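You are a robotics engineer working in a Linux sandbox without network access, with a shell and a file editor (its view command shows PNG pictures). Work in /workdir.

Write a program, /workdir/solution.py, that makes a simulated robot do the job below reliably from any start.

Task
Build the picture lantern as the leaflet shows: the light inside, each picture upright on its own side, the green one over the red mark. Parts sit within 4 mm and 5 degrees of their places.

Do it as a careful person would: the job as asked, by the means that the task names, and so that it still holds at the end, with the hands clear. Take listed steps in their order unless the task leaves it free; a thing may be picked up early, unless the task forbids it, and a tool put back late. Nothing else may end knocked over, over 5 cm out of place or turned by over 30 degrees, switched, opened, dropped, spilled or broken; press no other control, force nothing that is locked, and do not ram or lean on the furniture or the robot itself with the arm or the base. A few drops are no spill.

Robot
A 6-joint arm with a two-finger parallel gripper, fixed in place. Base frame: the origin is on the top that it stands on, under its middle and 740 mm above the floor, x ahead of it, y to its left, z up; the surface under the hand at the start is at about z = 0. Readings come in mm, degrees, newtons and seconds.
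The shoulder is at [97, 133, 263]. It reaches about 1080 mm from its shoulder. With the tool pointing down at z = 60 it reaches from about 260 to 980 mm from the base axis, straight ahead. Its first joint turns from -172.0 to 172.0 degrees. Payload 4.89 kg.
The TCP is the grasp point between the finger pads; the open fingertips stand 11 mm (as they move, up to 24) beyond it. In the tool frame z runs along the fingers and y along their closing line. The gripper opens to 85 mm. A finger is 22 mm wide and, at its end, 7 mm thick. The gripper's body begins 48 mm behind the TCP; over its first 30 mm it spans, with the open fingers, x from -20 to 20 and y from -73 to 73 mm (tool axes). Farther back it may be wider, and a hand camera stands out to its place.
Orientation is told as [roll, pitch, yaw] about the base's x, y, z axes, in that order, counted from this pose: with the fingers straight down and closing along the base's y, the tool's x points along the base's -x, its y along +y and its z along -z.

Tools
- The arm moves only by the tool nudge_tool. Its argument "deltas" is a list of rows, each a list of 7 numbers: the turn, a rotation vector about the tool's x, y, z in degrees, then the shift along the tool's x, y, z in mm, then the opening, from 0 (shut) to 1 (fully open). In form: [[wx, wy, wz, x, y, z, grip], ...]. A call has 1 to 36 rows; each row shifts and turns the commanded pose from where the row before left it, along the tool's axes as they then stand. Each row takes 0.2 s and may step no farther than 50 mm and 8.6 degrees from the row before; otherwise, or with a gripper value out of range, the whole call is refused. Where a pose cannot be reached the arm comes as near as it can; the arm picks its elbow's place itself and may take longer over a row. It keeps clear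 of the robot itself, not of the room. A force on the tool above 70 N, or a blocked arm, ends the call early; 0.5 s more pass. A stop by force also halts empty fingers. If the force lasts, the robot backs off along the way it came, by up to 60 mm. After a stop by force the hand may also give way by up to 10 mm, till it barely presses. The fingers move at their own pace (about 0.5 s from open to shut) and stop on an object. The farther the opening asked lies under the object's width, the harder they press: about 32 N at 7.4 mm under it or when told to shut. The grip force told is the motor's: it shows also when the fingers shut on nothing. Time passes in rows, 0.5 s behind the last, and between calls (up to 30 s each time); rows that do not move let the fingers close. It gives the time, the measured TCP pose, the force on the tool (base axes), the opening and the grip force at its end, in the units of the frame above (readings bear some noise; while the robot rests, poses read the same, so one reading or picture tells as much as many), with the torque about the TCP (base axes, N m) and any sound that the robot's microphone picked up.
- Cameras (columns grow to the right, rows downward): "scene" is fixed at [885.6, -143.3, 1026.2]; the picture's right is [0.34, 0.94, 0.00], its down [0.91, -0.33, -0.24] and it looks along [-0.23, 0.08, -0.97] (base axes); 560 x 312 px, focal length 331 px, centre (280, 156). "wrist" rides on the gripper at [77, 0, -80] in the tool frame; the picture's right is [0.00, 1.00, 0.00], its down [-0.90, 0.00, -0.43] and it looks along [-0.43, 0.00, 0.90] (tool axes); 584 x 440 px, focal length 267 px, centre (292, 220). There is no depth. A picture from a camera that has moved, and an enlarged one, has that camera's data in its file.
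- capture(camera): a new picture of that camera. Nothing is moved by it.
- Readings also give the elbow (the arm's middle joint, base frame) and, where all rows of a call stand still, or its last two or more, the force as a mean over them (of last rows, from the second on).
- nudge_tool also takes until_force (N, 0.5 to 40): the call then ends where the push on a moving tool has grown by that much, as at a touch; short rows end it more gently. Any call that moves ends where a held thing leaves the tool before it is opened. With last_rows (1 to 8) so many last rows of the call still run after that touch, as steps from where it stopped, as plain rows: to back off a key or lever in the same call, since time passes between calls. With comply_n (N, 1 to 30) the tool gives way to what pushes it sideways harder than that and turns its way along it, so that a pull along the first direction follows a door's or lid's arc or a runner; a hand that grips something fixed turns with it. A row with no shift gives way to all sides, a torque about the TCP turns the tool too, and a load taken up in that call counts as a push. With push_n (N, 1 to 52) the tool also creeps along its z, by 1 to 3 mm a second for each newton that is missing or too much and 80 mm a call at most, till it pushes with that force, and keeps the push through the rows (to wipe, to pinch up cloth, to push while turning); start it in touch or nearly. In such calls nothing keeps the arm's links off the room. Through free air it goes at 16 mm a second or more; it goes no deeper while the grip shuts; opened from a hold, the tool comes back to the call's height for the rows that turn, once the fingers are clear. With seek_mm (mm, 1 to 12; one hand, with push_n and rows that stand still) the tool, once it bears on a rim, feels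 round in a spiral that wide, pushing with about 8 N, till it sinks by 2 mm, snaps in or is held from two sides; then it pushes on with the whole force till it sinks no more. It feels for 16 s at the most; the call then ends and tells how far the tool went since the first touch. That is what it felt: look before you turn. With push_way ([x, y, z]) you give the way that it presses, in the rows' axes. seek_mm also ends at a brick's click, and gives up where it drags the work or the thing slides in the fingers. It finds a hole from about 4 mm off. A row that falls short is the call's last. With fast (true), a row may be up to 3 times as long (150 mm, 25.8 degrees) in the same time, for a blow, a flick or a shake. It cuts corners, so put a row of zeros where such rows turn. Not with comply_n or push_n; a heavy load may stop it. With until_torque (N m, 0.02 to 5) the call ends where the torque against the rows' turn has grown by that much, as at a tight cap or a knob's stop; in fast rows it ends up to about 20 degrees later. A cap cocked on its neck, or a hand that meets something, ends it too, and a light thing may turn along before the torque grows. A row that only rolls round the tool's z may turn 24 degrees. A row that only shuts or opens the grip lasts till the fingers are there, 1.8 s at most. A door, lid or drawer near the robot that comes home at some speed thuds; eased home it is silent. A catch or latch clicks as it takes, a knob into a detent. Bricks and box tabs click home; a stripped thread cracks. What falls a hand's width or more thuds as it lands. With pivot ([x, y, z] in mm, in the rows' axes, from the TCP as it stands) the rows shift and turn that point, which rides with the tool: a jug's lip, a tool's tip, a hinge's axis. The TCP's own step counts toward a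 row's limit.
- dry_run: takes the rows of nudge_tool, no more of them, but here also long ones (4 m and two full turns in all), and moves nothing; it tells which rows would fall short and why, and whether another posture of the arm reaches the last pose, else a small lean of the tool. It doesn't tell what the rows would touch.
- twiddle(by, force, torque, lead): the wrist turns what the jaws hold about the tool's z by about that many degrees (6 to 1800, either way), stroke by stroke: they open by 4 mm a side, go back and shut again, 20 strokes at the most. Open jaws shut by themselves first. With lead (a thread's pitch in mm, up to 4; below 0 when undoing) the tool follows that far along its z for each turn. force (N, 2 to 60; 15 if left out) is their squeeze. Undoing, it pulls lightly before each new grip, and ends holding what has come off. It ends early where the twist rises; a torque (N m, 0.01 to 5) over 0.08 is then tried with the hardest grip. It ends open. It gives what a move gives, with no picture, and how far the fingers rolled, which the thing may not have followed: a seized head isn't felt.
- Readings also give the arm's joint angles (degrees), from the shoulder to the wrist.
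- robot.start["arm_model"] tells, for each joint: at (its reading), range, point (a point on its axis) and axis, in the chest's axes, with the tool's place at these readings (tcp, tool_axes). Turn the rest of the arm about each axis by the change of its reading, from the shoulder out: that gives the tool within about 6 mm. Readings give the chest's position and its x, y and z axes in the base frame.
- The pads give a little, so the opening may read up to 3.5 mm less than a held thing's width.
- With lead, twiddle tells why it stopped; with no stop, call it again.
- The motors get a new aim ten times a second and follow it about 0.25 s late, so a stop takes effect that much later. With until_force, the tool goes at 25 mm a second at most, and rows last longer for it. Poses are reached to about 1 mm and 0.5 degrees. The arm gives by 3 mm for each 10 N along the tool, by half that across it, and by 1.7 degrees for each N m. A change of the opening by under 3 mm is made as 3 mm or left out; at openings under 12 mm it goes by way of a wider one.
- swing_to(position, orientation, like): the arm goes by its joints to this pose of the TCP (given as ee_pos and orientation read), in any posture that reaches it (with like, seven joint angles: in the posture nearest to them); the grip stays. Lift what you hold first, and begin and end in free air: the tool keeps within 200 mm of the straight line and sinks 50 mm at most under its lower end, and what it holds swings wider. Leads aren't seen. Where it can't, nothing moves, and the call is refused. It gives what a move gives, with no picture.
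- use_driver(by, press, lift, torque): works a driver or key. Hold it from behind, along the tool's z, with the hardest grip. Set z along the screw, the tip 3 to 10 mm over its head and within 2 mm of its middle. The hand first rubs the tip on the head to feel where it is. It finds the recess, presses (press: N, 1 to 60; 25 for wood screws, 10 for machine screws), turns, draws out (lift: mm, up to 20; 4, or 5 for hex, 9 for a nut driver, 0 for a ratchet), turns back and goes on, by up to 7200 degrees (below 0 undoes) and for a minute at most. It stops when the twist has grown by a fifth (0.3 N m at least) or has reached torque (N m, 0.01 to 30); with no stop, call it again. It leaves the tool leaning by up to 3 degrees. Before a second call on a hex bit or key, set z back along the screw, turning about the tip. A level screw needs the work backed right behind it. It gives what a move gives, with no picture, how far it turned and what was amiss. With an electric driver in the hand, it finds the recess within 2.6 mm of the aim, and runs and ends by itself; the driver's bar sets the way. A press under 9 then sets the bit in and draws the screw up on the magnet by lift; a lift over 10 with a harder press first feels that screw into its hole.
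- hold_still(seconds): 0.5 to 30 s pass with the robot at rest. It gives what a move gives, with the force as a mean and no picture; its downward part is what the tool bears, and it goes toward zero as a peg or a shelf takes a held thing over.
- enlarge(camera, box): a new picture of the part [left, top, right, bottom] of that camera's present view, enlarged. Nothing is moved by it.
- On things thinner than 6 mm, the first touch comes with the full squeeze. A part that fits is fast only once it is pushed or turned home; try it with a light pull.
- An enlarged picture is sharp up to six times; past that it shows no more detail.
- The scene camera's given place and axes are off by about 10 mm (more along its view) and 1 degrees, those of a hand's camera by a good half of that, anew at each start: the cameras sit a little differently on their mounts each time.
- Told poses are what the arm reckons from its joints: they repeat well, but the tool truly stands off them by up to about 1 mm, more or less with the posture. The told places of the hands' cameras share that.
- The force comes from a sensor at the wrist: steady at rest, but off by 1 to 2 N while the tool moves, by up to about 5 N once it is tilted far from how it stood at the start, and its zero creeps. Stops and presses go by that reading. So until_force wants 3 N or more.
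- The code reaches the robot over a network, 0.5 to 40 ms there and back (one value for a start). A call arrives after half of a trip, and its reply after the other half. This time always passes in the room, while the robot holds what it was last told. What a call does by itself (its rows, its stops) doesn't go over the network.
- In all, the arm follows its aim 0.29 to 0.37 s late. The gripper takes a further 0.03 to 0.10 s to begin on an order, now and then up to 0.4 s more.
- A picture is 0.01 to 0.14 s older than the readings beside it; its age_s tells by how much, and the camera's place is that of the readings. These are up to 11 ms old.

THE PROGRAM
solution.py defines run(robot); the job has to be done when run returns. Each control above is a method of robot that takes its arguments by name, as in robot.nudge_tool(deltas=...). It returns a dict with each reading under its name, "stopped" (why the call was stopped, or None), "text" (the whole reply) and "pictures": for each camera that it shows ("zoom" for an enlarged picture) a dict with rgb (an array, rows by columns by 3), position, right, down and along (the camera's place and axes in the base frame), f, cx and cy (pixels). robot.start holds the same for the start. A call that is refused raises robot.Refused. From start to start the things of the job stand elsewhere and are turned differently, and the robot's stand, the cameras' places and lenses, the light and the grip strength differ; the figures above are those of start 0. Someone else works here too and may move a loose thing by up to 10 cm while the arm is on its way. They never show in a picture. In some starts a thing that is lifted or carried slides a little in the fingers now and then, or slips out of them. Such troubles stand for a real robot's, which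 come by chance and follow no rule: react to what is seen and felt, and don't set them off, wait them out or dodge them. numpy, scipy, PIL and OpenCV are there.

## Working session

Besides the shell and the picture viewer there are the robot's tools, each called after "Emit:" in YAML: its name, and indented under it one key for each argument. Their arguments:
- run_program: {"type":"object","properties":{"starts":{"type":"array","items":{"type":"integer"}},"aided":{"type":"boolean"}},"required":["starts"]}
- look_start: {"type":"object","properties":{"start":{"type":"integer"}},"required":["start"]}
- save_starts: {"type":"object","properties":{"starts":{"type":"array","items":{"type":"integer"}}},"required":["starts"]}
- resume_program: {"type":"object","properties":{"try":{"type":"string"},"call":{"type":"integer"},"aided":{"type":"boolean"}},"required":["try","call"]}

Start 0 reads:
clock: 0.0
ee_pos: [565.5, -0.8, 322.6]
orientation: [0.0, 0.0, 0.0]
force: [0.0, 0.0, 0.0]
torque: [0.0, 0.0, 0.0]
opening: 85.2
gripper_force: 0.1
joint angles: [-15.5, 2.0, 0.0, 106.3, 108.3, 90.0, -15.5]
elbow: [75.8, 3.1, 688.1]
chest position: [-0.0, 0.0, 263.0]
chest axes: [[1.0, 0.0002, 0.0], [-0.0002, 1.0, 0.0], [0.0, 0.0, 1.0]]
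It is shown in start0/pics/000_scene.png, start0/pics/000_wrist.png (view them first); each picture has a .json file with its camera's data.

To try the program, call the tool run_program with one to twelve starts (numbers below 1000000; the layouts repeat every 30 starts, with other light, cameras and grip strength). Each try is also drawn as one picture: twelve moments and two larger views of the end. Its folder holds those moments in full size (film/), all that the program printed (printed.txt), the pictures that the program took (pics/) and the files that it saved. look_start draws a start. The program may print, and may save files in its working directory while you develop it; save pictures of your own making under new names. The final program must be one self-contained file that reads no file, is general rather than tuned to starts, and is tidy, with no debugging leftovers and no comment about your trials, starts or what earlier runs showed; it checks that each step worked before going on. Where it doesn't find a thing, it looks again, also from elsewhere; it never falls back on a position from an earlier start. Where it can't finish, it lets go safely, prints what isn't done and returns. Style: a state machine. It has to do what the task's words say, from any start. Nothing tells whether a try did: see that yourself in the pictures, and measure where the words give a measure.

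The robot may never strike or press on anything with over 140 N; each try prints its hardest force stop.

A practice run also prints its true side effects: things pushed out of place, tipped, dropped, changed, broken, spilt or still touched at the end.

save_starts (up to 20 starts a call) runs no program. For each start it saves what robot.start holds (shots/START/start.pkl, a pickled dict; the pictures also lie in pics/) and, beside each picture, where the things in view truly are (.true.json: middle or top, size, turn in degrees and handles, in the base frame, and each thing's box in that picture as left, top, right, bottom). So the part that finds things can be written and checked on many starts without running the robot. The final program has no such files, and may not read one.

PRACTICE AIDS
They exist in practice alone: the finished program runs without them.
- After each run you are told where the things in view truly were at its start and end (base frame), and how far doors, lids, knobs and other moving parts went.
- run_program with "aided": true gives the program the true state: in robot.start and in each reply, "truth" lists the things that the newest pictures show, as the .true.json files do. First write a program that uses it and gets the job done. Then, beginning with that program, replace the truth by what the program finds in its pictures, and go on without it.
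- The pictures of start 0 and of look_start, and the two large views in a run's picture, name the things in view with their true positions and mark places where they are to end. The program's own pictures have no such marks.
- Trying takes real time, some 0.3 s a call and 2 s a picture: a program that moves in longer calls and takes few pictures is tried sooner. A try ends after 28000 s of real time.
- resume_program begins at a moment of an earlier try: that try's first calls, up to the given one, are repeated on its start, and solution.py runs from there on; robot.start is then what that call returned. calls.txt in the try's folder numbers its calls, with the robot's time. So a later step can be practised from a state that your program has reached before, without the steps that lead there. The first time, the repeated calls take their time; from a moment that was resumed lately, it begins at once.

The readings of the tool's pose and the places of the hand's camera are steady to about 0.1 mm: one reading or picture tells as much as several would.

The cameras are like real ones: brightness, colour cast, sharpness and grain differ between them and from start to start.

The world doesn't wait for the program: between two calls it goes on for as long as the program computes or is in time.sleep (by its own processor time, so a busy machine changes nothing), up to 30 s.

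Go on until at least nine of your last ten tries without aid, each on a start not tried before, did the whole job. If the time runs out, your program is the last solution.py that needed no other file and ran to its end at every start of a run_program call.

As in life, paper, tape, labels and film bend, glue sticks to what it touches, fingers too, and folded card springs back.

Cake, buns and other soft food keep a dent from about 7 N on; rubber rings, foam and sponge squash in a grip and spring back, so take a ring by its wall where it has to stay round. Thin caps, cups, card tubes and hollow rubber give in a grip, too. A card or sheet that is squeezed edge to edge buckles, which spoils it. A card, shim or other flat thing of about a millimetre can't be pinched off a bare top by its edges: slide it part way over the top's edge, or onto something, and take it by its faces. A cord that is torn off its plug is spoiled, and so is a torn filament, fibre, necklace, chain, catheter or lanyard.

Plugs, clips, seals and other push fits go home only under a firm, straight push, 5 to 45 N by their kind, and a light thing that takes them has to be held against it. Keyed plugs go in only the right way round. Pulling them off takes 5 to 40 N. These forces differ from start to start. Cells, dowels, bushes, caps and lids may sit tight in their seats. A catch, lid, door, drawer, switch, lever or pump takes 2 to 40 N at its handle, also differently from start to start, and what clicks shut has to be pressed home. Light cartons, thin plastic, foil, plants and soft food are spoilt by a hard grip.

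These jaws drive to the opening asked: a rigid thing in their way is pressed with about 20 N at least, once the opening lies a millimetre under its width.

```bash
cd /workdir; ls -laR . | head -50; cat start0/pics/*.json; nproc; free -g; python3 -c "import cv2, numpy, scipy; print(cv2.__version__, numpy.__version__, scipy.__version__)"
```

```text
.:
total 16
drwxr-xr-x  4 agent agent 4096 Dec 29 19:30 .
drwxr-xr-x 22 root  root  4096 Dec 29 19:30 ..
drwxr-xr-x  2 agent agent 4096 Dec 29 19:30 pics
drwxr-xr-x  3 agent agent 4096 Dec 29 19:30 start0

./pics:
total 8
drwxr-xr-x 2 agent agent 4096 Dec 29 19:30 .
drwxr-xr-x 4 agent agent 4096 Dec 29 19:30 ..

./start0:
total 12
drwxr-xr-x 3 agent agent 4096 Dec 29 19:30 .
drwxr-xr-x 4 agent agent 4096 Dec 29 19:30 ..
drwxr-xr-x 2 agent agent 4096 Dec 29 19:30 pics

./start0/pics:
total 768
drwxr-xr-x 2 agent agent   4096 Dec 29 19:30 .
drwxr-xr-x 3 agent agent   4096 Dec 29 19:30 ..
-rw-r--r-- 1 agent agent    194 Jan  1  1970 000_scene.json
-rw-r--r-- 1 agent agent 357695 Jan  1  1970 000_scene.png
-rw-r--r-- 1 agent agent    192 Jan  1  1970 000_wrist.json
-rw-r--r-- 1 agent agent 408266 Jan  1  1970 000_wrist.png
{"position": [885.6, -143.3, 1026.2], "right": [0.3373, 0.9414, 0.0], "down": [0.9138, -0.3274, -0.2402], "along": [-0.2261, 0.081, -0.9707], "f": 331.2, "cx": 280.0, "cy": 156.0, "age_s": 0.06}{"position": [487.8, -1.9, 401.7], "right": [-0.0002, 1.0, 0.0009], "down": [0.9023, -0.0002, 0.4312], "along": [0.4312, 0.0009, -0.9023], "f": 266.9, "cx": 292.0, "cy": 220.0, "age_s": 0.045}2
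               total        used        free      shared  buff/cache   available
Mem:               3           0           3           0           0           3
Swap:              0           0           0
4.12.0 2.3.5 1.16.1
```

View /workdir/start0/pics/000_scene.png

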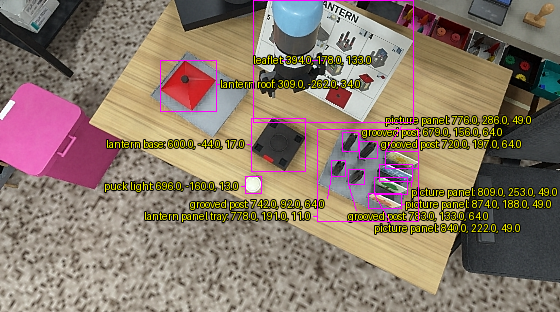

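View /workdir/start0/pics/000_wrist.png

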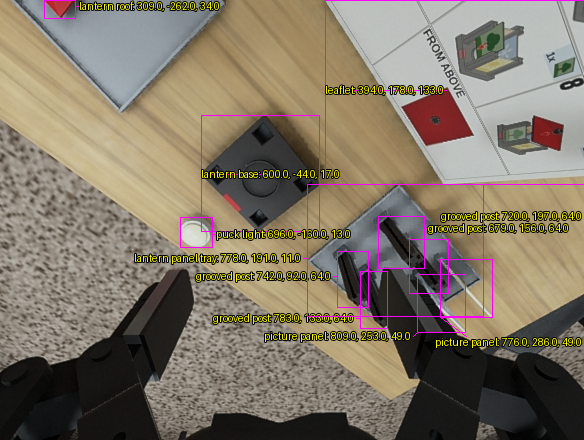

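Emit:
save_starts:
  starts: [0,1,2,3,4,5,6,7,8,9,10,11,12,13,14,15,16,17,18,19]

```text
shots/0: start.pkl, pics/000_scene.true.json, pics/000_wrist.true.json
shots/1: start.pkl, pics/000_scene.true.json, pics/000_wrist.true.json
shots/2: start.pkl, pics/000_scene.true.json, pics/000_wrist.true.json
shots/3: start.pkl, pics/000_scene.true.json, pics/000_wrist.true.json
shots/4: start.pkl, pics/000_scene.true.json, pics/000_wrist.true.json
shots/5: start.pkl, pics/000_scene.true.json, pics/000_wrist.true.json
shots/6: start.pkl, pics/000_scene.true.json, pics/000_wrist.true.json
shots/7: start.pkl, pics/000_scene.true.json, pics/000_wrist.true.json
shots/8: start.pkl, pics/000_scene.true.json, pics/000_wrist.true.json
shots/9: start.pkl, pics/000_scene.true.json, pics/000_wrist.true.json
shots/10: start.pkl, pics/000_scene.true.json, pics/000_wrist.true.json
shots/11: start.pkl, pics/000_scene.true.json, pics/000_wrist.true.json
shots/12: start.pkl, pics/000_scene.true.json, pics/000_wrist.true.json
shots/13: start.pkl, pics/000_scene.true.json, pics/000_wrist.true.json
shots/14: start.pkl, pics/000_scene.true.json, pics/000_wrist.true.json
shots/15: start.pkl, pics/000_scene.true.json, pics/000_wrist.true.json
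shots/16: start.pkl, pics/000_scene.true.json, pics/000_wrist.true.json
shots/17: start.pkl, pics/000_scene.true.json, pics/000_wrist.true.json
shots/18: start.pkl, pics/000_scene.true.json, pics/000_wrist.true.json
shots/19: start.pkl, pics/000_scene.true.json, pics/000_wrist.true.json
```

Emit:
look_start:
  start: 1

```text
clock: 0.0
ee_pos: [495.6, 347.6, 288.4]
orientation: [0.0, 0.0, 0.0]
force: [0.0, 0.0, 0.0]
torque: [0.0, 0.0, 0.0]
opening: 85.2
gripper_force: 0.1
joint angles: [24.7, 10.7, 0.0, 101.9, 112.5, 89.9, 24.6]
elbow: [129.1, 38.8, 681.0]
chest position: [-0.1, -0.0, 263.1]
chest axes: [[1.0, 0.0002, 0.0], [-0.0002, 1.0, 0.0], [0.0, 0.0, 1.0]]
pictures: runs/002_start1/pics/000_scene.png, runs/002_start1/pics/000_wrist.png
```

```bash
cd /workdir; ls shots/0 shots/0/pics; cat shots/0/pics/000_scene.true.json; echo; python3 -c "
import pickle
s=pickle.load(open('shots/0/start.pkl','rb'))
for k,v in s.items():
    if k!='pictures': print(k, ':', v)
print({k:{a:(b if a!='rgb' else b.shape) for a,b in v.items()} for k,v in s['pictures'].items()})
"
```

```text
shots/0:
pics
start.pkl

shots/0/pics:
000_scene.json
000_scene.png
000_scene.true.json
000_wrist.json
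000_wrist.png
000_wrist.true.json
{"time_s": 0.0, "things": [{"name": "lantern base", "centre": [600.0, -44.0, 17.0], "size": [126.0, 126.0, 33.0], "yaw": 39.0, "tilt": 0, "foot_top_z": [0.0, 33.0], "box": [251, 118, 305, 171]}, {"name": "puck light", "centre": [696.0, -160.0, 13.0], "size": [50.0, 50.0, 26.0], "yaw": -117.0, "tilt": 0, "foot_top_z": [0.0, 26.0], "box": [245, 176, 261, 193]}, {"name": "lantern roof", "centre": [309.0, -262.0, 34.0], "size": [132.0, 132.0, 60.0], "yaw": 37.0, "tilt": 0, "foot_top_z": [4.0, 64.0], "box": [160, 60, 216, 111]}, {"name": "grooved post", "centre": [679.0, 156.0, 64.0], "size": [20.0, 20.0, 120.0], "yaw": 45.0, "tilt": 0, "foot_top_z": [4.0, 124.0], "box": [342, 132, 358, 151]}, {"name": "picture panel", "centre": [809.0, 253.0, 49.0], "size": [78.0, 3.0, 90.0], "yaw": 45.0, "tilt": 1, "foot_top_z": [4.0, 94.0], "box": [379, 164, 412, 181]}, {"name": "grooved post", "centre": [720.0, 197.0, 64.0], "size": [20.0, 20.0, 120.0], "yaw": 45.0, "tilt": 0, "foot_top_z": [4.0, 124.0], "box": [359, 141, 377, 158]}, {"name": "picture panel", "centre": [874.0, 188.0, 49.0], "size": [78.0, 3.0, 90.0], "yaw": 45.0, "tilt": 1, "foot_top_z": [4.0, 94.0], "box": [368, 193, 401, 208]}, {"name": "grooved post", "centre": [742.0, 92.0, 64.0], "size": [20.0, 20.0, 120.0], "yaw": 45.0, "tilt": 0, "foot_top_z": [4.0, 124.0], "box": [331, 160, 345, 176]}, {"name": "picture panel", "centre": [776.0, 286.0, 49.0], "size": [78.0, 3.0, 90.0], "yaw": 45.0, "tilt": 1, "foot_top_z": [4.0, 94.0], "box": [385, 151, 418, 168]}, {"name": "grooved post", "centre": [783.0, 133.0, 64.0], "size": [20.0, 20.0, 120.0], "yaw": 45.0, "tilt": 0, "foot_top_z": [4.0, 124.0], "box": [348, 169, 364, 184]}, {"name": "picture panel", "centre": [840.0, 222.0, 49.0], "size": [78.0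, 3.0, 90.0], "yaw": 45.0, "tilt": 1, "foot_top_z": [4.0, 94.0], "box": [374, 177, 407, 194]}, {"name": "leaflet", "centre": [394.0, 178.0, 133.0], "size": [420.0, 193.0, 265.0], "yaw": 40.0, "tilt": 0, "foot_top_z": [0.0, 265.0], "box": [253, 0, 413, 122]}, {"name": "lantern panel tray", "centre": [778.0, 191.0, 11.0], "size": [260.0, 200.0, 22.0], "yaw": 45.0, "tilt": 0, "foot_top_z": [0.0, 22.0], "box": [317, 129, 418, 221]}]}
stopped : None
text : clock: 0.0
ee_pos: [565.5, -0.8, 322.6]
orientation: [0.0, 0.0, 0.0]
force: [0.0, 0.0, 0.0]
torque: [0.0, 0.0, 0.0]
opening: 85.2
gripper_force: 0.1
joint angles: [-15.5, 2.0, 0.0, 106.3, 108.3, 90.0, -15.5]
elbow: [75.8, 3.1, 688.1]
chest position: [-0.0, 0.0, 263.0]
chest axes: [[1.0, 0.0002, 0.0], [-0.0002, 1.0, 0.0], [0.0, 0.0, 1.0]]
clock : 0.0
ee_pos : [565.5, -0.8, 322.6]
orientation : [0.0, 0.0, 0.0]
force : [0.0, 0.0, 0.0]
torque : [0.0, 0.0, 0.0]
opening : 85.2
gripper_force : 0.1
joint angles : [-15.5, 2.0, 0.0, 106.3, 108.3, 90.0, -15.5]
elbow : [75.8, 3.1, 688.1]
chest position : [-0.0, 0.0, 263.0]
chest axes : [[1.0, 0.0002, 0.0], [-0.0002, 1.0, 0.0], [0.0, 0.0, 1.0]]
arm_model : {'at': [-15.48, 2.03, 0.0, 106.28, 108.35, 90.01, -15.51], 'range': [[-170.0, 170.0], [-95.0, 112.0], [0.0, 0.0], [2.0, 164.0], [-66.0, 273.0], [-170.0, 170.0], [-175.0, 175.0]], 'point': [[60.0, 0.0, 0.0], [96.8, 133.0, 0.0], [96.8, 133.0, 0.0], [76.4, 2.7, 424.8], [435.1, -96.6, 301.6], [468.9, 25.8, 301.6], [565.4, -0.9, 201.7]], 'axis': [[0.0, 0.0, 1.0], [0.2669, 0.9637, 0.0], [0.0, 0.0, 0.0], [0.2669, 0.9637, 0.0], [-0.2669, -0.9637, 0.0], [-0.9637, 0.2669, -0.0007], [0.0006, -0.0004, -1.0]], 'slides': [False, False, False, False, False, False, False], 'tcp': [565.5, -1.0, 59.7], 'tool_axes': [[-1.0, -0.0005, -0.0006], [-0.0005,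 1.0, -0.0004], [0.0006, -0.0004, -1.0]]}
{'scene': {'position': array([ 885.6, -143.3, 1026.2]), 'right': array([0.3373, 0.9414, 0.    ]), 'down': array([ 0.9138, -0.3274, -0.2402]), 'along': array([-0.2261,  0.081 , -0.9707]), 'f': 331.2, 'cx': 280.0, 'cy': 156.0, 'age_s': 0.06, 'rgb': (312, 560, 3)}, 'wrist': {'position': array([487.8,  -1.9, 401.7]), 'right': array([-2.e-04,  1.e+00,  9.e-04]), 'down': array([ 9.023e-01, -2.000e-04,  4.312e-01]), 'along': array([ 4.312e-01,  9.000e-04, -9.023e-01]), 'f': 266.9, 'cx': 292.0, 'cy': 220.0, 'age_s': 0.045, 'rgb': (440, 584, 3)}}
```

View /workdir/runs/002_start1/pics/000_scene.png

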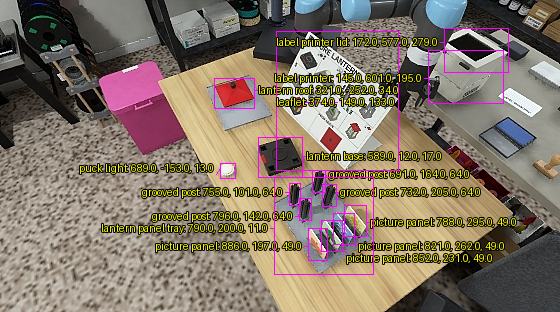

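View /workdir/runs/002_start1/pics/000_wrist.png

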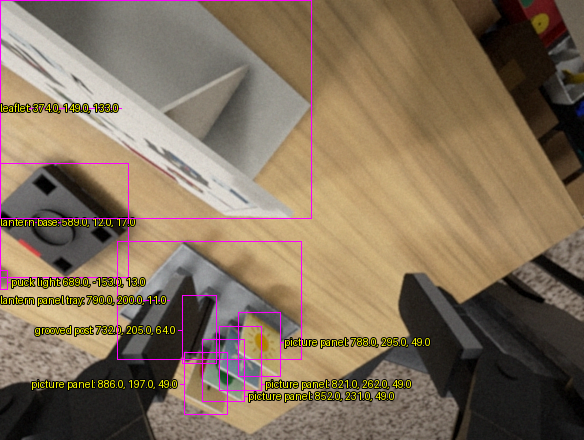

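Emit:
save_starts:
  starts: [20,21,22,23,24,25,26,27,28,29]

```text
shots/20: start.pkl, pics/000_scene.true.json, pics/000_wrist.true.json
shots/21: start.pkl, pics/000_scene.true.json, pics/000_wrist.true.json
shots/22: start.pkl, pics/000_scene.true.json, pics/000_wrist.true.json
shots/23: start.pkl, pics/000_scene.true.json, pics/000_wrist.true.json
shots/24: start.pkl, pics/000_scene.true.json, pics/000_wrist.true.json
shots/25: start.pkl, pics/000_scene.true.json, pics/000_wrist.true.json
shots/26: start.pkl, pics/000_scene.true.json, pics/000_wrist.true.json
shots/27: start.pkl, pics/000_scene.true.json, pics/000_wrist.true.json
shots/28: start.pkl, pics/000_scene.true.json, pics/000_wrist.true.json
shots/29: start.pkl, pics/000_scene.true.json, pics/000_wrist.true.json
```

```bash
cd /workdir; mkdir -p dev; cat > dev/list.py <<'E'
import json,pickle,numpy as np,cv2
ims=[]
for i in range(30):
    try: s=pickle.load(open(f'shots/{i}/start.pkl','rb'))
    except: continue
    t=json.load(open(f'shots/{i}/pics/000_scene.true.json'))['things']
    print(i,'ee',s['ee_pos'],s['orientation'],'cam',s['pictures']['scene']['position'],s['pictures']['scene']['f'],s['pictures']['wrist']['f'])
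    print('    ',' | '.join(f"{x['name'].split()[-1]} {[int(c) for c in x['centre'][:2]]} {x['yaw']:.0f}" for x in t if x['name'] not in('grooved post','picture panel')))
    ims.append(s['pictures']['scene']['rgb'])
for k in range(0,len(ims),12):
    sub=ims[k:k+12]
    while len(sub)<12: sub.append(sub[0]*0)
    m=np.vstack([np.hstack(sub[r*3:r*3+3]) for r in range(4)])
    cv2.imwrite(f'dev/scenes{k//12}.png',m[...,::-1])
E
python3 dev/list.py
```

```text
0 ee [565.5, -0.8, 322.6] [0.0, 0.0, 0.0] cam [ 885.6 -143.3 1026.2] 331.2 266.9
     base [600, -44] 39 | light [696, -160] -117 | roof [309, -262] 37 | leaflet [394, 178] 40 | tray [778, 191] 45
1 ee [495.6, 347.6, 288.4] [0.0, 0.0, 0.0] cam [1176.3  162.   900.3] 299.9 266.9Traceback (most recent call last):
  File "/workdir/dev/list.py", line 8, in <module>
    print('    ',' | '.join(f"{x['name'].split()[-1]} {[int(c) for c in x['centre'][:2]]} {x['yaw']:.0f}" for x in t if x['name'] not in('grooved post','picture panel')))
                 ~~~~~~~~~~^^^^^^^^^^^^^^^^^^^^^^^^^^^^^^^^^^^^^^^^^^^^^^^^^^^^^^^^^^^^^^^^^^^^^^^^^^^^^^^^^^^^^^^^^^^^^^^^^^^^^^^^^^^^^^^^^^^^^^^^^^^^^^^^^^^^^^^^^^^^^^
  File "/workdir/dev/list.py", line 8, in <genexpr>
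    print('    ',' | '.join(f"{x['name'].split()[-1]} {[int(c) for c in x['centre'][:2]]} {x['yaw']:.0f}" for x in t if x['name'] not in('grooved post','picture panel')))
                                                                                           ~^^^^^^^
KeyError: 'yaw'
```

```bash
cd /workdir; sed -i "s/x\['yaw'\]:.0f/x.get('yaw',0):.0f/; s/x\['centre'\]\[:2\]/x.get('centre',[0,0])[:2]/" dev/list.py; python3 dev/list.py
```

```text
0 ee [565.5, -0.8, 322.6] [0.0, 0.0, 0.0] cam [ 885.6 -143.3 1026.2] 331.2 266.9
     base [600, -44] 39 | light [696, -160] -117 | roof [309, -262] 37 | leaflet [394, 178] 40 | tray [778, 191] 45
1 ee [495.6, 347.6, 288.4] [0.0, 0.0, 0.0] cam [1176.3  162.   900.3] 299.9 266.9
     base [589, 12] 34 | light [689, -153] -67 | roof [321, -252] 38 | leaflet [374, 149] 50 | lid [172, 577] 0 | printer [145, 601] -135 | tray [790, 200] 45
2 ee [521.2, 36.4, 343.1] [-0.1, -0.1, 0.1] cam [ 908.7  -46.  1056.9] 267.7 266.9
     base [562, -37] 65 | light [354, -204] 62 | roof [269, -296] 40 | leaflet [358, 181] 53 | tray [749, 163] 48
3 ee [613.8, 231.4, 353.6] [0.1, -0.1, 0.0] cam [ 900.5 -214.2 1021. ] 367.8 266.9
     base [605, 10] 42 | light [634, -188] 104 | roof [341, -279] 62 | leaflet [374, 169] 39 | tray [797, 219] 48
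4 ee [501.9, -147.7, 259.9] [0.0, 0.1, 0.0] cam [ 931.1  -69.9 1029.7] 318.9 266.9
     base [682, 62] 81 | light [711, -133] 92 | roof [411, -199] 46 | tray [442, -167] 46 | leaflet [454, 234] 39
5 ee [389.9, 309.6, 257.5] [0.0, 0.1, 0.0] cam [1253.8  136.7  753.1] 368.3 266.9
     base [604, 51] 53 | light [454, -134] 64 | roof [330, -197] 35 | leaflet [399, 259] 34 | lid [172, 648] 0 | printer [145, 672] -135
6 ee [344.6, 333.7, 287.8] [0.0, 0.0, -0.1] cam [ 483.8 -779.3 1213.6] 427.7 266.9
     base [598, 7] 16 | light [436, -32] 150 | roof [317, -245] 48 | leaflet [397, 194] 41 | printer [145, 601] -135
7 ee [541.9, -119.9, 281.5] [0.0, 0.0, 0.0] cam [1555.6  587.5  913.1] 428.6 266.9
     base [598, 86] 75 | light [462, -60] 4 | roof [365, -145] 50 | tray [394, -111] 50
8 ee [303.0, -506.7, 354.5] [0.0, 0.0, 0.0] cam [ 361.1 -642.7 1069.2] 304.7 266.9
     base [467, -297] 23 | light [652, -485] 73 | roof [139, -298] -4 | tray [184, -301] -4
9 ee [294.9, 344.5, 354.4] [0.0, 0.0, 0.1] cam [ 311.  -680.6  816.3] 306.3 266.9
     base [620, -24] 58 | light [455, 1] 44 | roof [338, -258] 39 | lid [172, 577] 0 | printer [145, 601] -135 | leaflet [416, 204] 45
10 ee [479.0, 334.5, 275.5] [0.0, 0.1, 0.1] cam [ 667.9 -321.3 1044.3] 279.3 266.9
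     base [700, 55] 48 | light [734, -92] 179 | roof [407, -192] 39 | leaflet [439, 222] 44 | lid [243, 648] 0 | printer [216, 672] -135
11 ee [552.2, 39.4, 275.4] [0.0, 0.1, 0.0] cam [ 893.6 -190.1 1020.8] 428.6 266.9
     base [587, 69] 27 | light [726, 14] 156 | roof [360, -163] 45 | leaflet [445, 248] 45 | tray [392, -131] 45
12 ee [587.5, 203.3, 256.7] [0.0, 0.0, 0.0] cam [ 796.1 -221.2 1037. ] 389.3 266.9
     base [549, 47] 72 | light [737, -21] 93 | roof [363, -211] 54 | leaflet [329, 195] 51 | tray [761, 241] 43
13 ee [615.3, 220.2, 353.2] [0.0, 0.0, 0.0] cam [ 867.1 -151.4 1045.3] 338.0 266.9
     base [616, -7] 37 | light [349, -113] 42 | roof [306, -239] 44 | leaflet [386, 202] 47 | tray [780, 194] 44
14 ee [496.1, -56.6, 312.6] [0.0, 0.0, 0.1] cam [ 929.7   10.9 1021.8] 274.4 266.9
     base [613, 18] 24 | light [486, -120] 47 | roof [389, -217] 57 | tray [414, -179] 57 | leaflet [438, 238] 44
15 ee [501.9, 407.2, 257.6] [0.0, 0.1, 0.0] cam [ 538.3 -675.5  827.1] 302.6 266.9
     base [681, 45] 28 | light [488, -119] -178 | roof [421, -225] 74 | leaflet [452, 278] 48 | lid [243, 648] 0 | printer [216, 672] -135 | pad [474, 813] -135
16 ee [533.6, 4.0, 341.4] [0.0, 0.0, 0.0] cam [ 360.1 -745.5  673.4] 329.7 266.9
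     base [611, -1] 59 | light [681, -118] 149 | roof [336, -243] 41 | leaflet [389, 174] 45 | tray [370, -214] 41
17 ee [609.2, 252.8, 352.6] [0.0, 0.0, 0.1] cam [ 279.8 -782.4 1090.9] 404.3 266.9
     base [585, 26] 61 | light [519, -86] -150 | roof [310, -218] 35 | leaflet [357, 219] 37 | tray [741, 228] 47
18 ee [610.9, 247.0, 353.2] [0.1, 0.0, -0.1] cam [ 682.5 -176.7 1035.9] 332.0 266.9
     base [551, 3] 51 | light [455, -74] 144 | roof [311, -219] 54 | leaflet [355, 231] 39 | tray [742, 226] 45
19 ee [600.2, 290.3, 353.3] [0.0, 0.0, 0.0] cam [ 857.4 -157.  1036.8] 394.1 266.9
     base [513, 60] 32 | light [363, -63] -108 | roof [261, -199] 123 | tray [713, 271] 42 | leaflet [295, 241] 51
20 ee [383.1, 230.5, 302.9] [0.1, 0.1, -0.1] cam [ 817.7 -181.2 1047.5] 303.6 266.9
     base [549, -57] 50 | light [692, -130] 85 | roof [296, -269] 41 | leaflet [356, 153] 43 | printer [110, 566] -135
21 ee [645.6, -35.8, 326.4] [0.0, 0.0, 0.0] cam [1577.7  214.2  934.7] 428.6 266.9
     base [606, 6] 60 | light [501, -107] 105 | roof [308, -266] 48 | leaflet [372, 163] 38 | tray [800, 211] 42
22 ee [583.8, 55.4, 310.1] [0.0, 0.0, 0.0] cam [ 347.1 -703.9  802.1] 284.8 266.9
     base [517, -70] 38 | light [421, -254] -34 | roof [296, -317] 58 | leaflet [371, 171] 33 | tray [751, 167] 43
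23 ee [614.2, 139.6, 256.5] [0.0, 0.0, 0.0] cam [1597.6   31.9  845. ] 428.6 266.9
     base [570, 168] 63 | light [407, 146] -154 | roof [385, -48] 58 | tray [749, 371] 42 | leaflet [319, 336] 34 | tray [336, -81] 53
24 ee [518.9, 211.4, 315.6] [0.0, 0.0, 0.0] cam [ 786.8 -206.4 1010.4] 362.7 266.9
     base [518, 2] 51 | light [635, -111] -150 | roof [279, -247] 24 | leaflet [327, 216] 40 | tray [707, 191] 45
25 ee [580.5, 151.9, 292.2] [0.0, 0.0, 0.0] cam [ 846.3 -177.1 1028.4] 395.7 266.9
     base [558, 60] 18 | light [515, -95] -159 | roof [309, -224] 44 | leaflet [371, 225] 48 | tray [742, 226] 45
26 ee [288.0, 420.9, 340.1] [0.0, 0.0, 0.0] cam [ 812.9    5.7 1089.9] 259.7 266.9
     base [561, 151] 35 | light [496, 0] -66 | roof [338, -134] 38 | leaflet [376, 323] 42 | lid [172, 719] 0 | printer [145, 742] -135
27 ee [448.2, 124.2, 257.1] [-0.1, 0.0, 0.0] cam [ 651.4 -276.3  983.7] 284.9 266.9
     base [589, 15] 66 | light [666, -171] -74 | roof [397, -156] 133 | leaflet [386, 182] 42 | tray [375, -212] 45 | tray [787, 196] 43
28 ee [444.2, 5.2, 334.4] [0.0, 0.0, 0.0] cam [ 911.9 -158.4 1024.5] 340.2 266.9
     base [613, -46] 33 | light [445, -28] 146 | roof [340, -249] 44 | leaflet [398, 167] 44 | tray [372, -217] 44
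29 ee [340.1, 499.8, 304.8] [0.0, 0.0, 0.0] cam [ 509.3 -671.2  832.1] 303.1 266.9
     base [499, 89] 55 | light [424, -53] -151 | roof [286, -250] -115 | lid [101, 648] 0 | printer [74, 672] -135 | leaflet [292, 256] 50 | pad [332, 813] -135 | stamp [438, 905] -135
```

View /workdir/dev/scenes0.png

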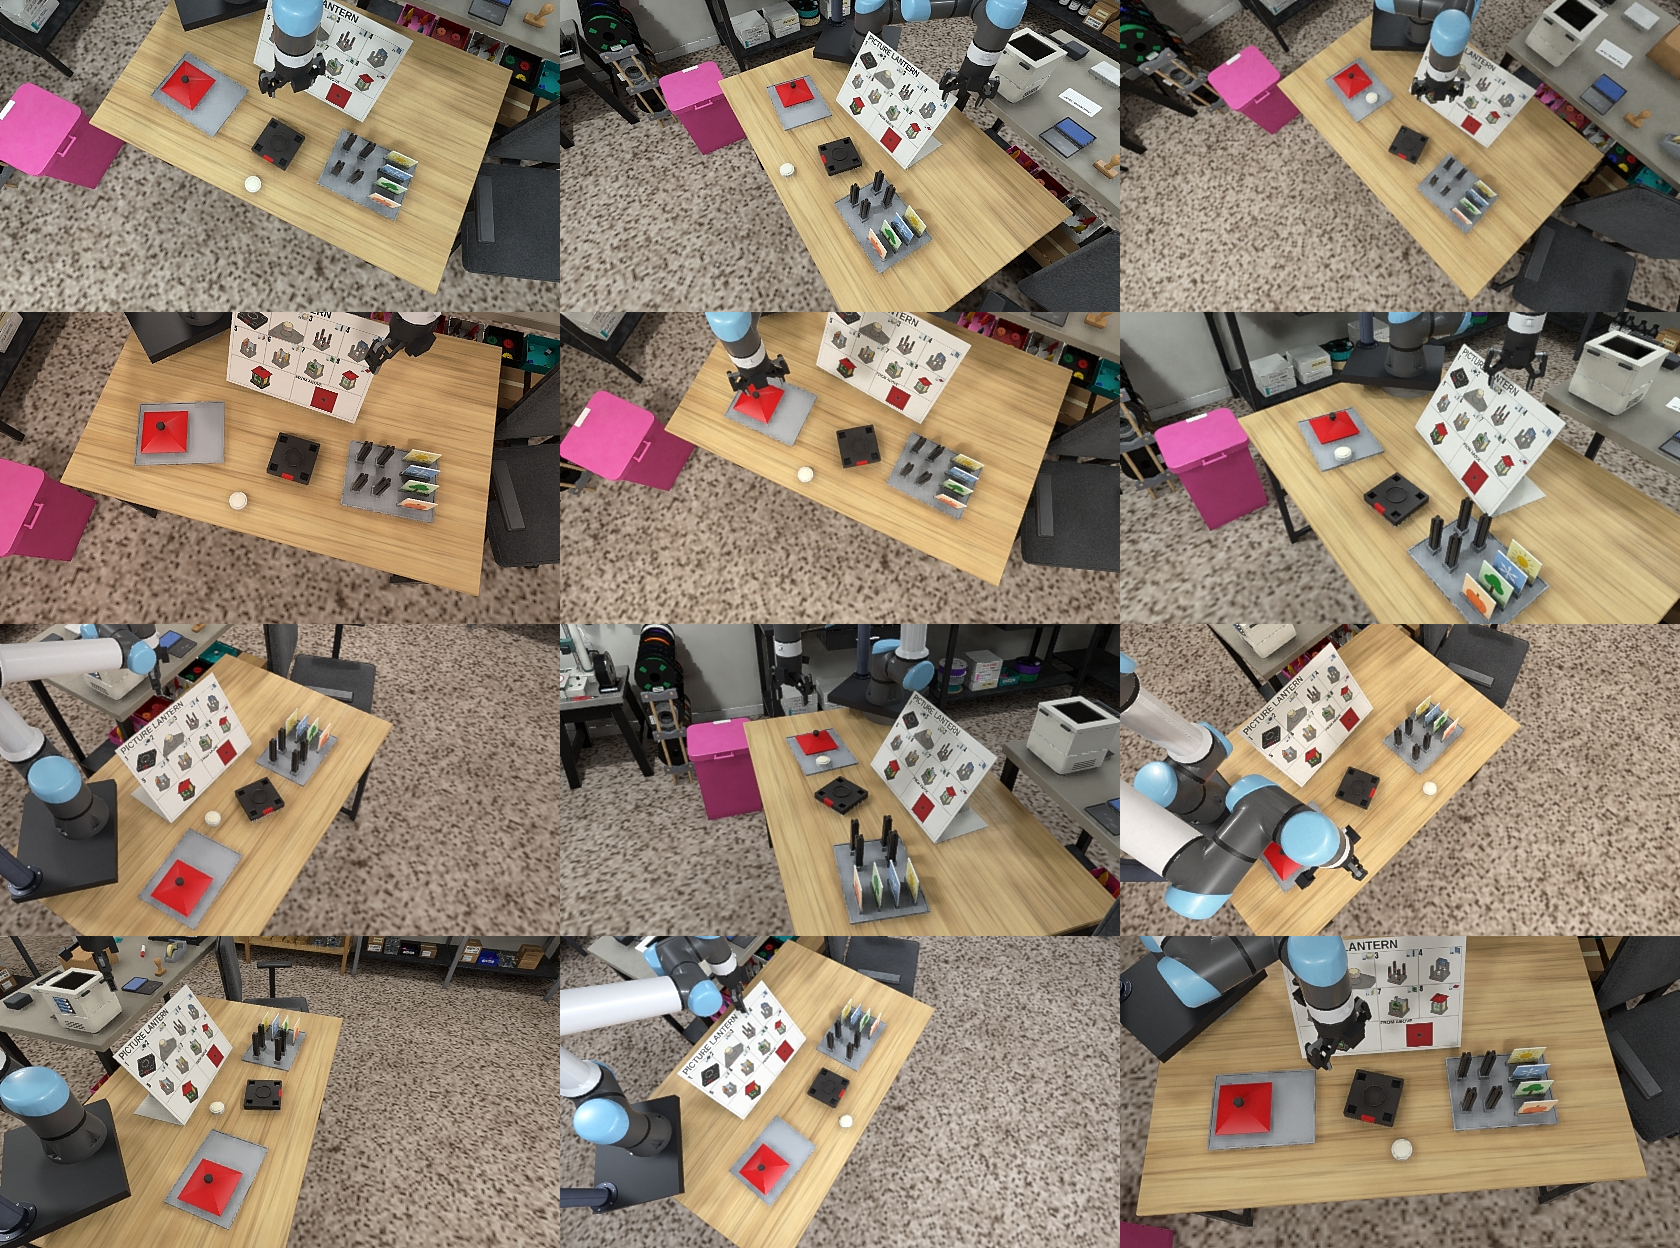

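View /workdir/dev/scenes1.png

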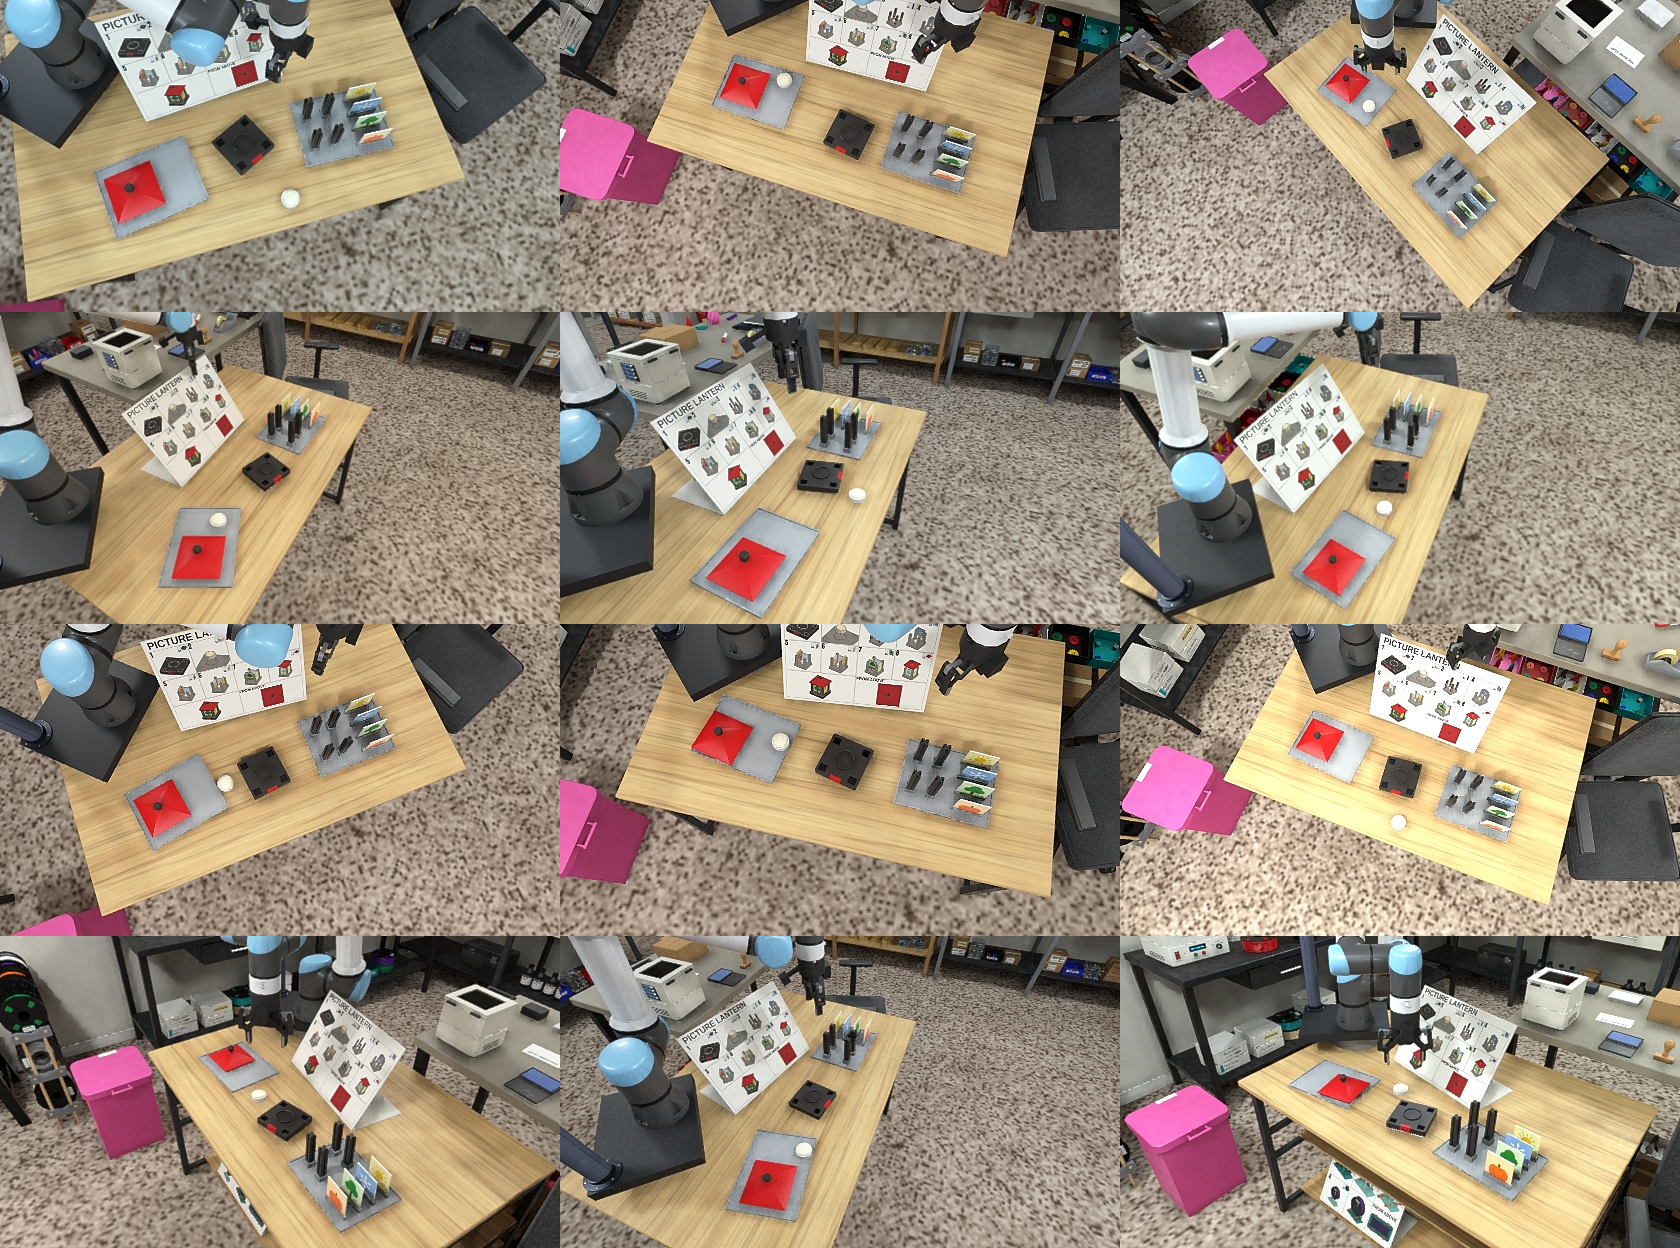

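```bash
cd /workdir; cat > solution.py <<'E'
import numpy as np, cv2, pickle
from scipy.spatial.transform import Rotation as Rot
R0=np.diag([-1.,1,-1])
def rot_of(r): return Rot.from_euler('xyz',r['orientation'],degrees=True).as_matrix()@R0
def run(robot):
    tr=robot.start['truth']
    print(type(tr)); 
    def box(n):
        for t in (tr if isinstance(tr,list) else tr['things']):
            if t['name']==n: return t
    print(tr)
    p=robot.start['pictures']['scene']
    def proj(X):
        d=np.array(X)-p['position']; z=d@p['along']
        return np.array([p['cx']+p['f']*(d@p['right'])/z,p['cy']+p['f']*(d@p['down'])/z])
    for n,h in(('leaflet',80),('lantern base',35),('lantern panel tray',60),('lantern roof',35),('puck light',20)):
        t=box(n)
        if t is None: continue
        c=proj(t['centre'])
        r=robot.enlarge(camera='scene',box=[int(max(0,c[0]-h)),int(max(0,c[1]-h)),int(min(560,c[0]+h)),int(min(312,c[1]+h))])
        print(r['text'], {k:(v if k!='rgb' else v.shape) for k,v in r['pictures']['zoom'].items()})
E
```

```text
(no output)
```

Emit:
run_program:
  starts: [20]
  aided: true

```text
start 20: the program ran to its end; ended at 0 s after 4 calls; force stops 0; side effects: none; picture: runs/004_start20/film.png
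truly, at the start (base frame, mm): lantern base middle [549.0, -57.0, 17.0], turned 50.0 degrees; puck light middle [692.0, -130.0, 13.0], turned 85.0 degrees; lantern roof middle [296.0, -269.0, 34.0], turned 41.0 degrees; grooved post middle [643.0, 120.0, 64.0], turned 45.0 degrees; picture panel middle [774.0, 218.0, 49.0], turned 45.0 degrees; grooved post middle [684.0, 161.0, 64.0], turned 45.0 degrees; picture panel middle [839.0, 153.0, 49.0], turned 45.0 degrees; grooved post middle [707.0, 57.0, 64.0], turned 45.0 degrees; picture panel middle [741.0, 250.0, 49.0], turned 45.0 degrees; grooved post middle [748.0, 98.0, 64.0], turned 45.0 degrees; picture panel middle [805.0, 187.0, 49.0], turned 45.0 degrees; leaflet middle [356.0, 153.0, 133.0], turned 43.0 degrees; label printer middle [110.0, 566.0, 195.0], turned -135.0 degrees
truly, at the end (base frame, mm): lantern base middle [549.0, -57.0, 17.0], turned 50.0 degrees; puck light middle [692.0, -130.0, 13.0], turned 85.0 degrees; lantern roof middle [296.0, -269.0, 34.0], turned 41.0 degrees; grooved post middle [643.0, 120.0, 64.0], turned 45.0 degrees; picture panel middle [774.0, 218.0, 49.0], turned 45.0 degrees; grooved post middle [684.0, 161.0, 64.0], turned 45.0 degrees; picture panel middle [839.0, 153.0, 49.0], turned 45.0 degrees; grooved post middle [707.0, 57.0, 64.0], turned 45.0 degrees; picture panel middle [741.0, 250.0, 49.0], turned 45.0 degrees; grooved post middle [748.0, 98.0, 64.0], turned 45.0 degrees; picture panel middle [805.0, 187.0, 49.0], turned 45.0 degrees; leaflet middle [356.0, 153.0, 133.0], turned 43.0 degrees; label printer middle [110.0, 566.0, 195.0], turned -135.0 degrees
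'yaw': 45.0, 'tilt': 0, 'foot_top_z': [4.0, 124.0]}, {'name': 'picture panel', 'centre': [774.0, 218.0, 49.0], 'size': [78.0, 3.0, 90.0], 'yaw': 45.0, 'tilt': 1, 'foot_top_z': [4.0, 94.0]}, {'name': 'grooved post', 'centre': [684.0, 161.0, 64.0], 'size': [20.0, 20.0, 120.0], 'yaw': 45.0, 'tilt': 0, 'foot_top_z': [4.0, 124.0]}, {'name': 'picture panel', 'centre': [839.0, 153.0, 49.0], 'size': [78.0, 3.0, 90.0], 'yaw': 45.0, 'tilt': 1, 'foot_top_z': [4.0, 94.0]}, {'name': 'grooved post', 'centre': [707.0, 57.0, 64.0], 'size': [20.0, 20.0, 120.0], 'yaw': 45.0, 'tilt': 0, 'foot_top_z': [4.0, 124.0]}, {'name': 'picture panel', 'centre': [741.0, 250.0, 49.0], 'size': [78.0, 3.0, 90.0], 'yaw': 45.0, 'tilt': 1, 'foot_top_z': [4.0, 94.0]}, {'name': 'grooved post', 'centre': [748.0, 98.0, 64.0], 'size': [20.0, 20.0, 120.0], 'yaw': 45.0, 'tilt': 0, 'foot_top_z': [4.0, 124.0]}, {'name': 'picture panel', 'centre': [805.0, 187.0, 49.0], 'size': [78.0, 3.0, 90.0], 'yaw': 45.0, 'tilt': 1, 'foot_top_z': [4.0, 94.0]}, {'name': 'leaflet', 'centre': [356.0, 153.0, 133.0], 'size': [420.0, 193.0, 265.0], 'yaw': 43.0, 'tilt': 0, 'foot_top_z': [0.0, 265.0]}, {'name': 'label printer', 'centre': [110.0, 566.0, 195.0], 'size': [175.0, 245.0, 150.0], 'yaw': -135.0, 'tilt': 0, 'foot_top_z': [120.0, 270.0]}]
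2.17 times; it has an f, cx and cy of its own {'position': array([ 817.7, -181.2, 1047.5]), 'right': array([0.415 , 0.9098, 0.    ]), 'down': array([ 0.8802, -0.4015, -0.2531]), 'along': array([-0.2303,  0.105 , -0.9674]), 'f': 657.7, 'cx': 208.5, 'cy': 338.0, 'age_s': 0.041, 'rgb': (312, 560, 3)}
4.46 times; it has an f, cx and cy of its own {'position': array([ 817.7, -181.2, 1047.5]), 'right': array([0.415 , 0.9098, 0.    ]), 'down': array([ 0.8802, -0.4015, -0.2531]), 'along': array([-0.2303,  0.105 , -0.9674]), 'f': 1353.0, 'cx': 280.0, 'cy': 191.7, 'age_s': 0.048, 'rgb': (312, 560, 3)}
4.46 times; it has an f, cx and cy of its own {'position': array([ 817.7, -181.2, 1047.5]), 'right': array([0.415 , 0.9098, 0.    ]), 'down': array([ 0.8802, -0.4015, -0.2531]), 'along': array([-0.2303,  0.105 , -0.9674]), 'f': 1353.0, 'cx': 649.9, 'cy': 365.5, 'age_s': 0.045, 'rgb': (312, 560, 3)}
7.80 times; it has an f, cx and cy of its own {'position': array([ 817.7, -181.2, 1047.5]), 'right': array([0.415 , 0.9098, 0.    ]), 'down': array([ 0.8802, -0.4015, -0.2531]), 'along': array([-0.2303,  0.105 , -0.9674]), 'f': 2367.8, 'cx': 295.6, 'cy': -140.4, 'age_s': 0.018, 'rgb': (312, 560, 3)}
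```

```bash
cd /workdir; ls -R runs/004_start20; cat runs/004_start20/calls.txt
```

```text
runs/004_start20:
calls.txt
film
film.png
pics
printed.txt
solution.py

runs/004_start20/film:
00_0s.png
01_0s.png
02_0s.png
03_0s.png
04_0s.png
05_0s.png
06_0s.png
07_0s.png
08_0s.png
09_0s.png
10_0s.png
11_0s.png

runs/004_start20/pics:
000_scene.json
000_scene.png
000_wrist.json
000_wrist.png
001_zoom.json
001_zoom.png
002_zoom.json
002_zoom.png
003_zoom.json
003_zoom.png
004_zoom.json
004_zoom.png
1 0.0 s enlarge
2 0.1 s enlarge
3 0.1 s enlarge
4 0.1 s enlarge
```

```bash
cd /workdir; cat > dev/mont.py <<'E'
import sys,cv2,numpy as np
out=sys.argv[1]; cols=int(sys.argv[2]); sc=float(sys.argv[3]); fs=sys.argv[4:]
ims=[cv2.imread(f) for f in fs]
ims=[cv2.resize(i,None,fx=sc,fy=sc,interpolation=cv2.INTER_CUBIC if sc>1 else cv2.INTER_AREA) for i in ims]
h=max(i.shape[0] for i in ims); w=max(i.shape[1] for i in ims)
rows=(len(ims)+cols-1)//cols
m=np.zeros((rows*h,cols*w,3),np.uint8)
for k,i in enumerate(ims):
    r,c=divmod(k,cols); m[r*h:r*h+i.shape[0],c*w:c*w+i.shape[1]]=i
    cv2.putText(m,fs[k].split('/')[-1][:-4],(c*w+3,r*h+12),0,0.4,(0,255,255),1)
cv2.imwrite(out,m)
E
python3 dev/mont.py dev/m.png 2 1.5 runs/004_start20/pics/00[1-4]_zoom.png
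```

```text
(no output)
```

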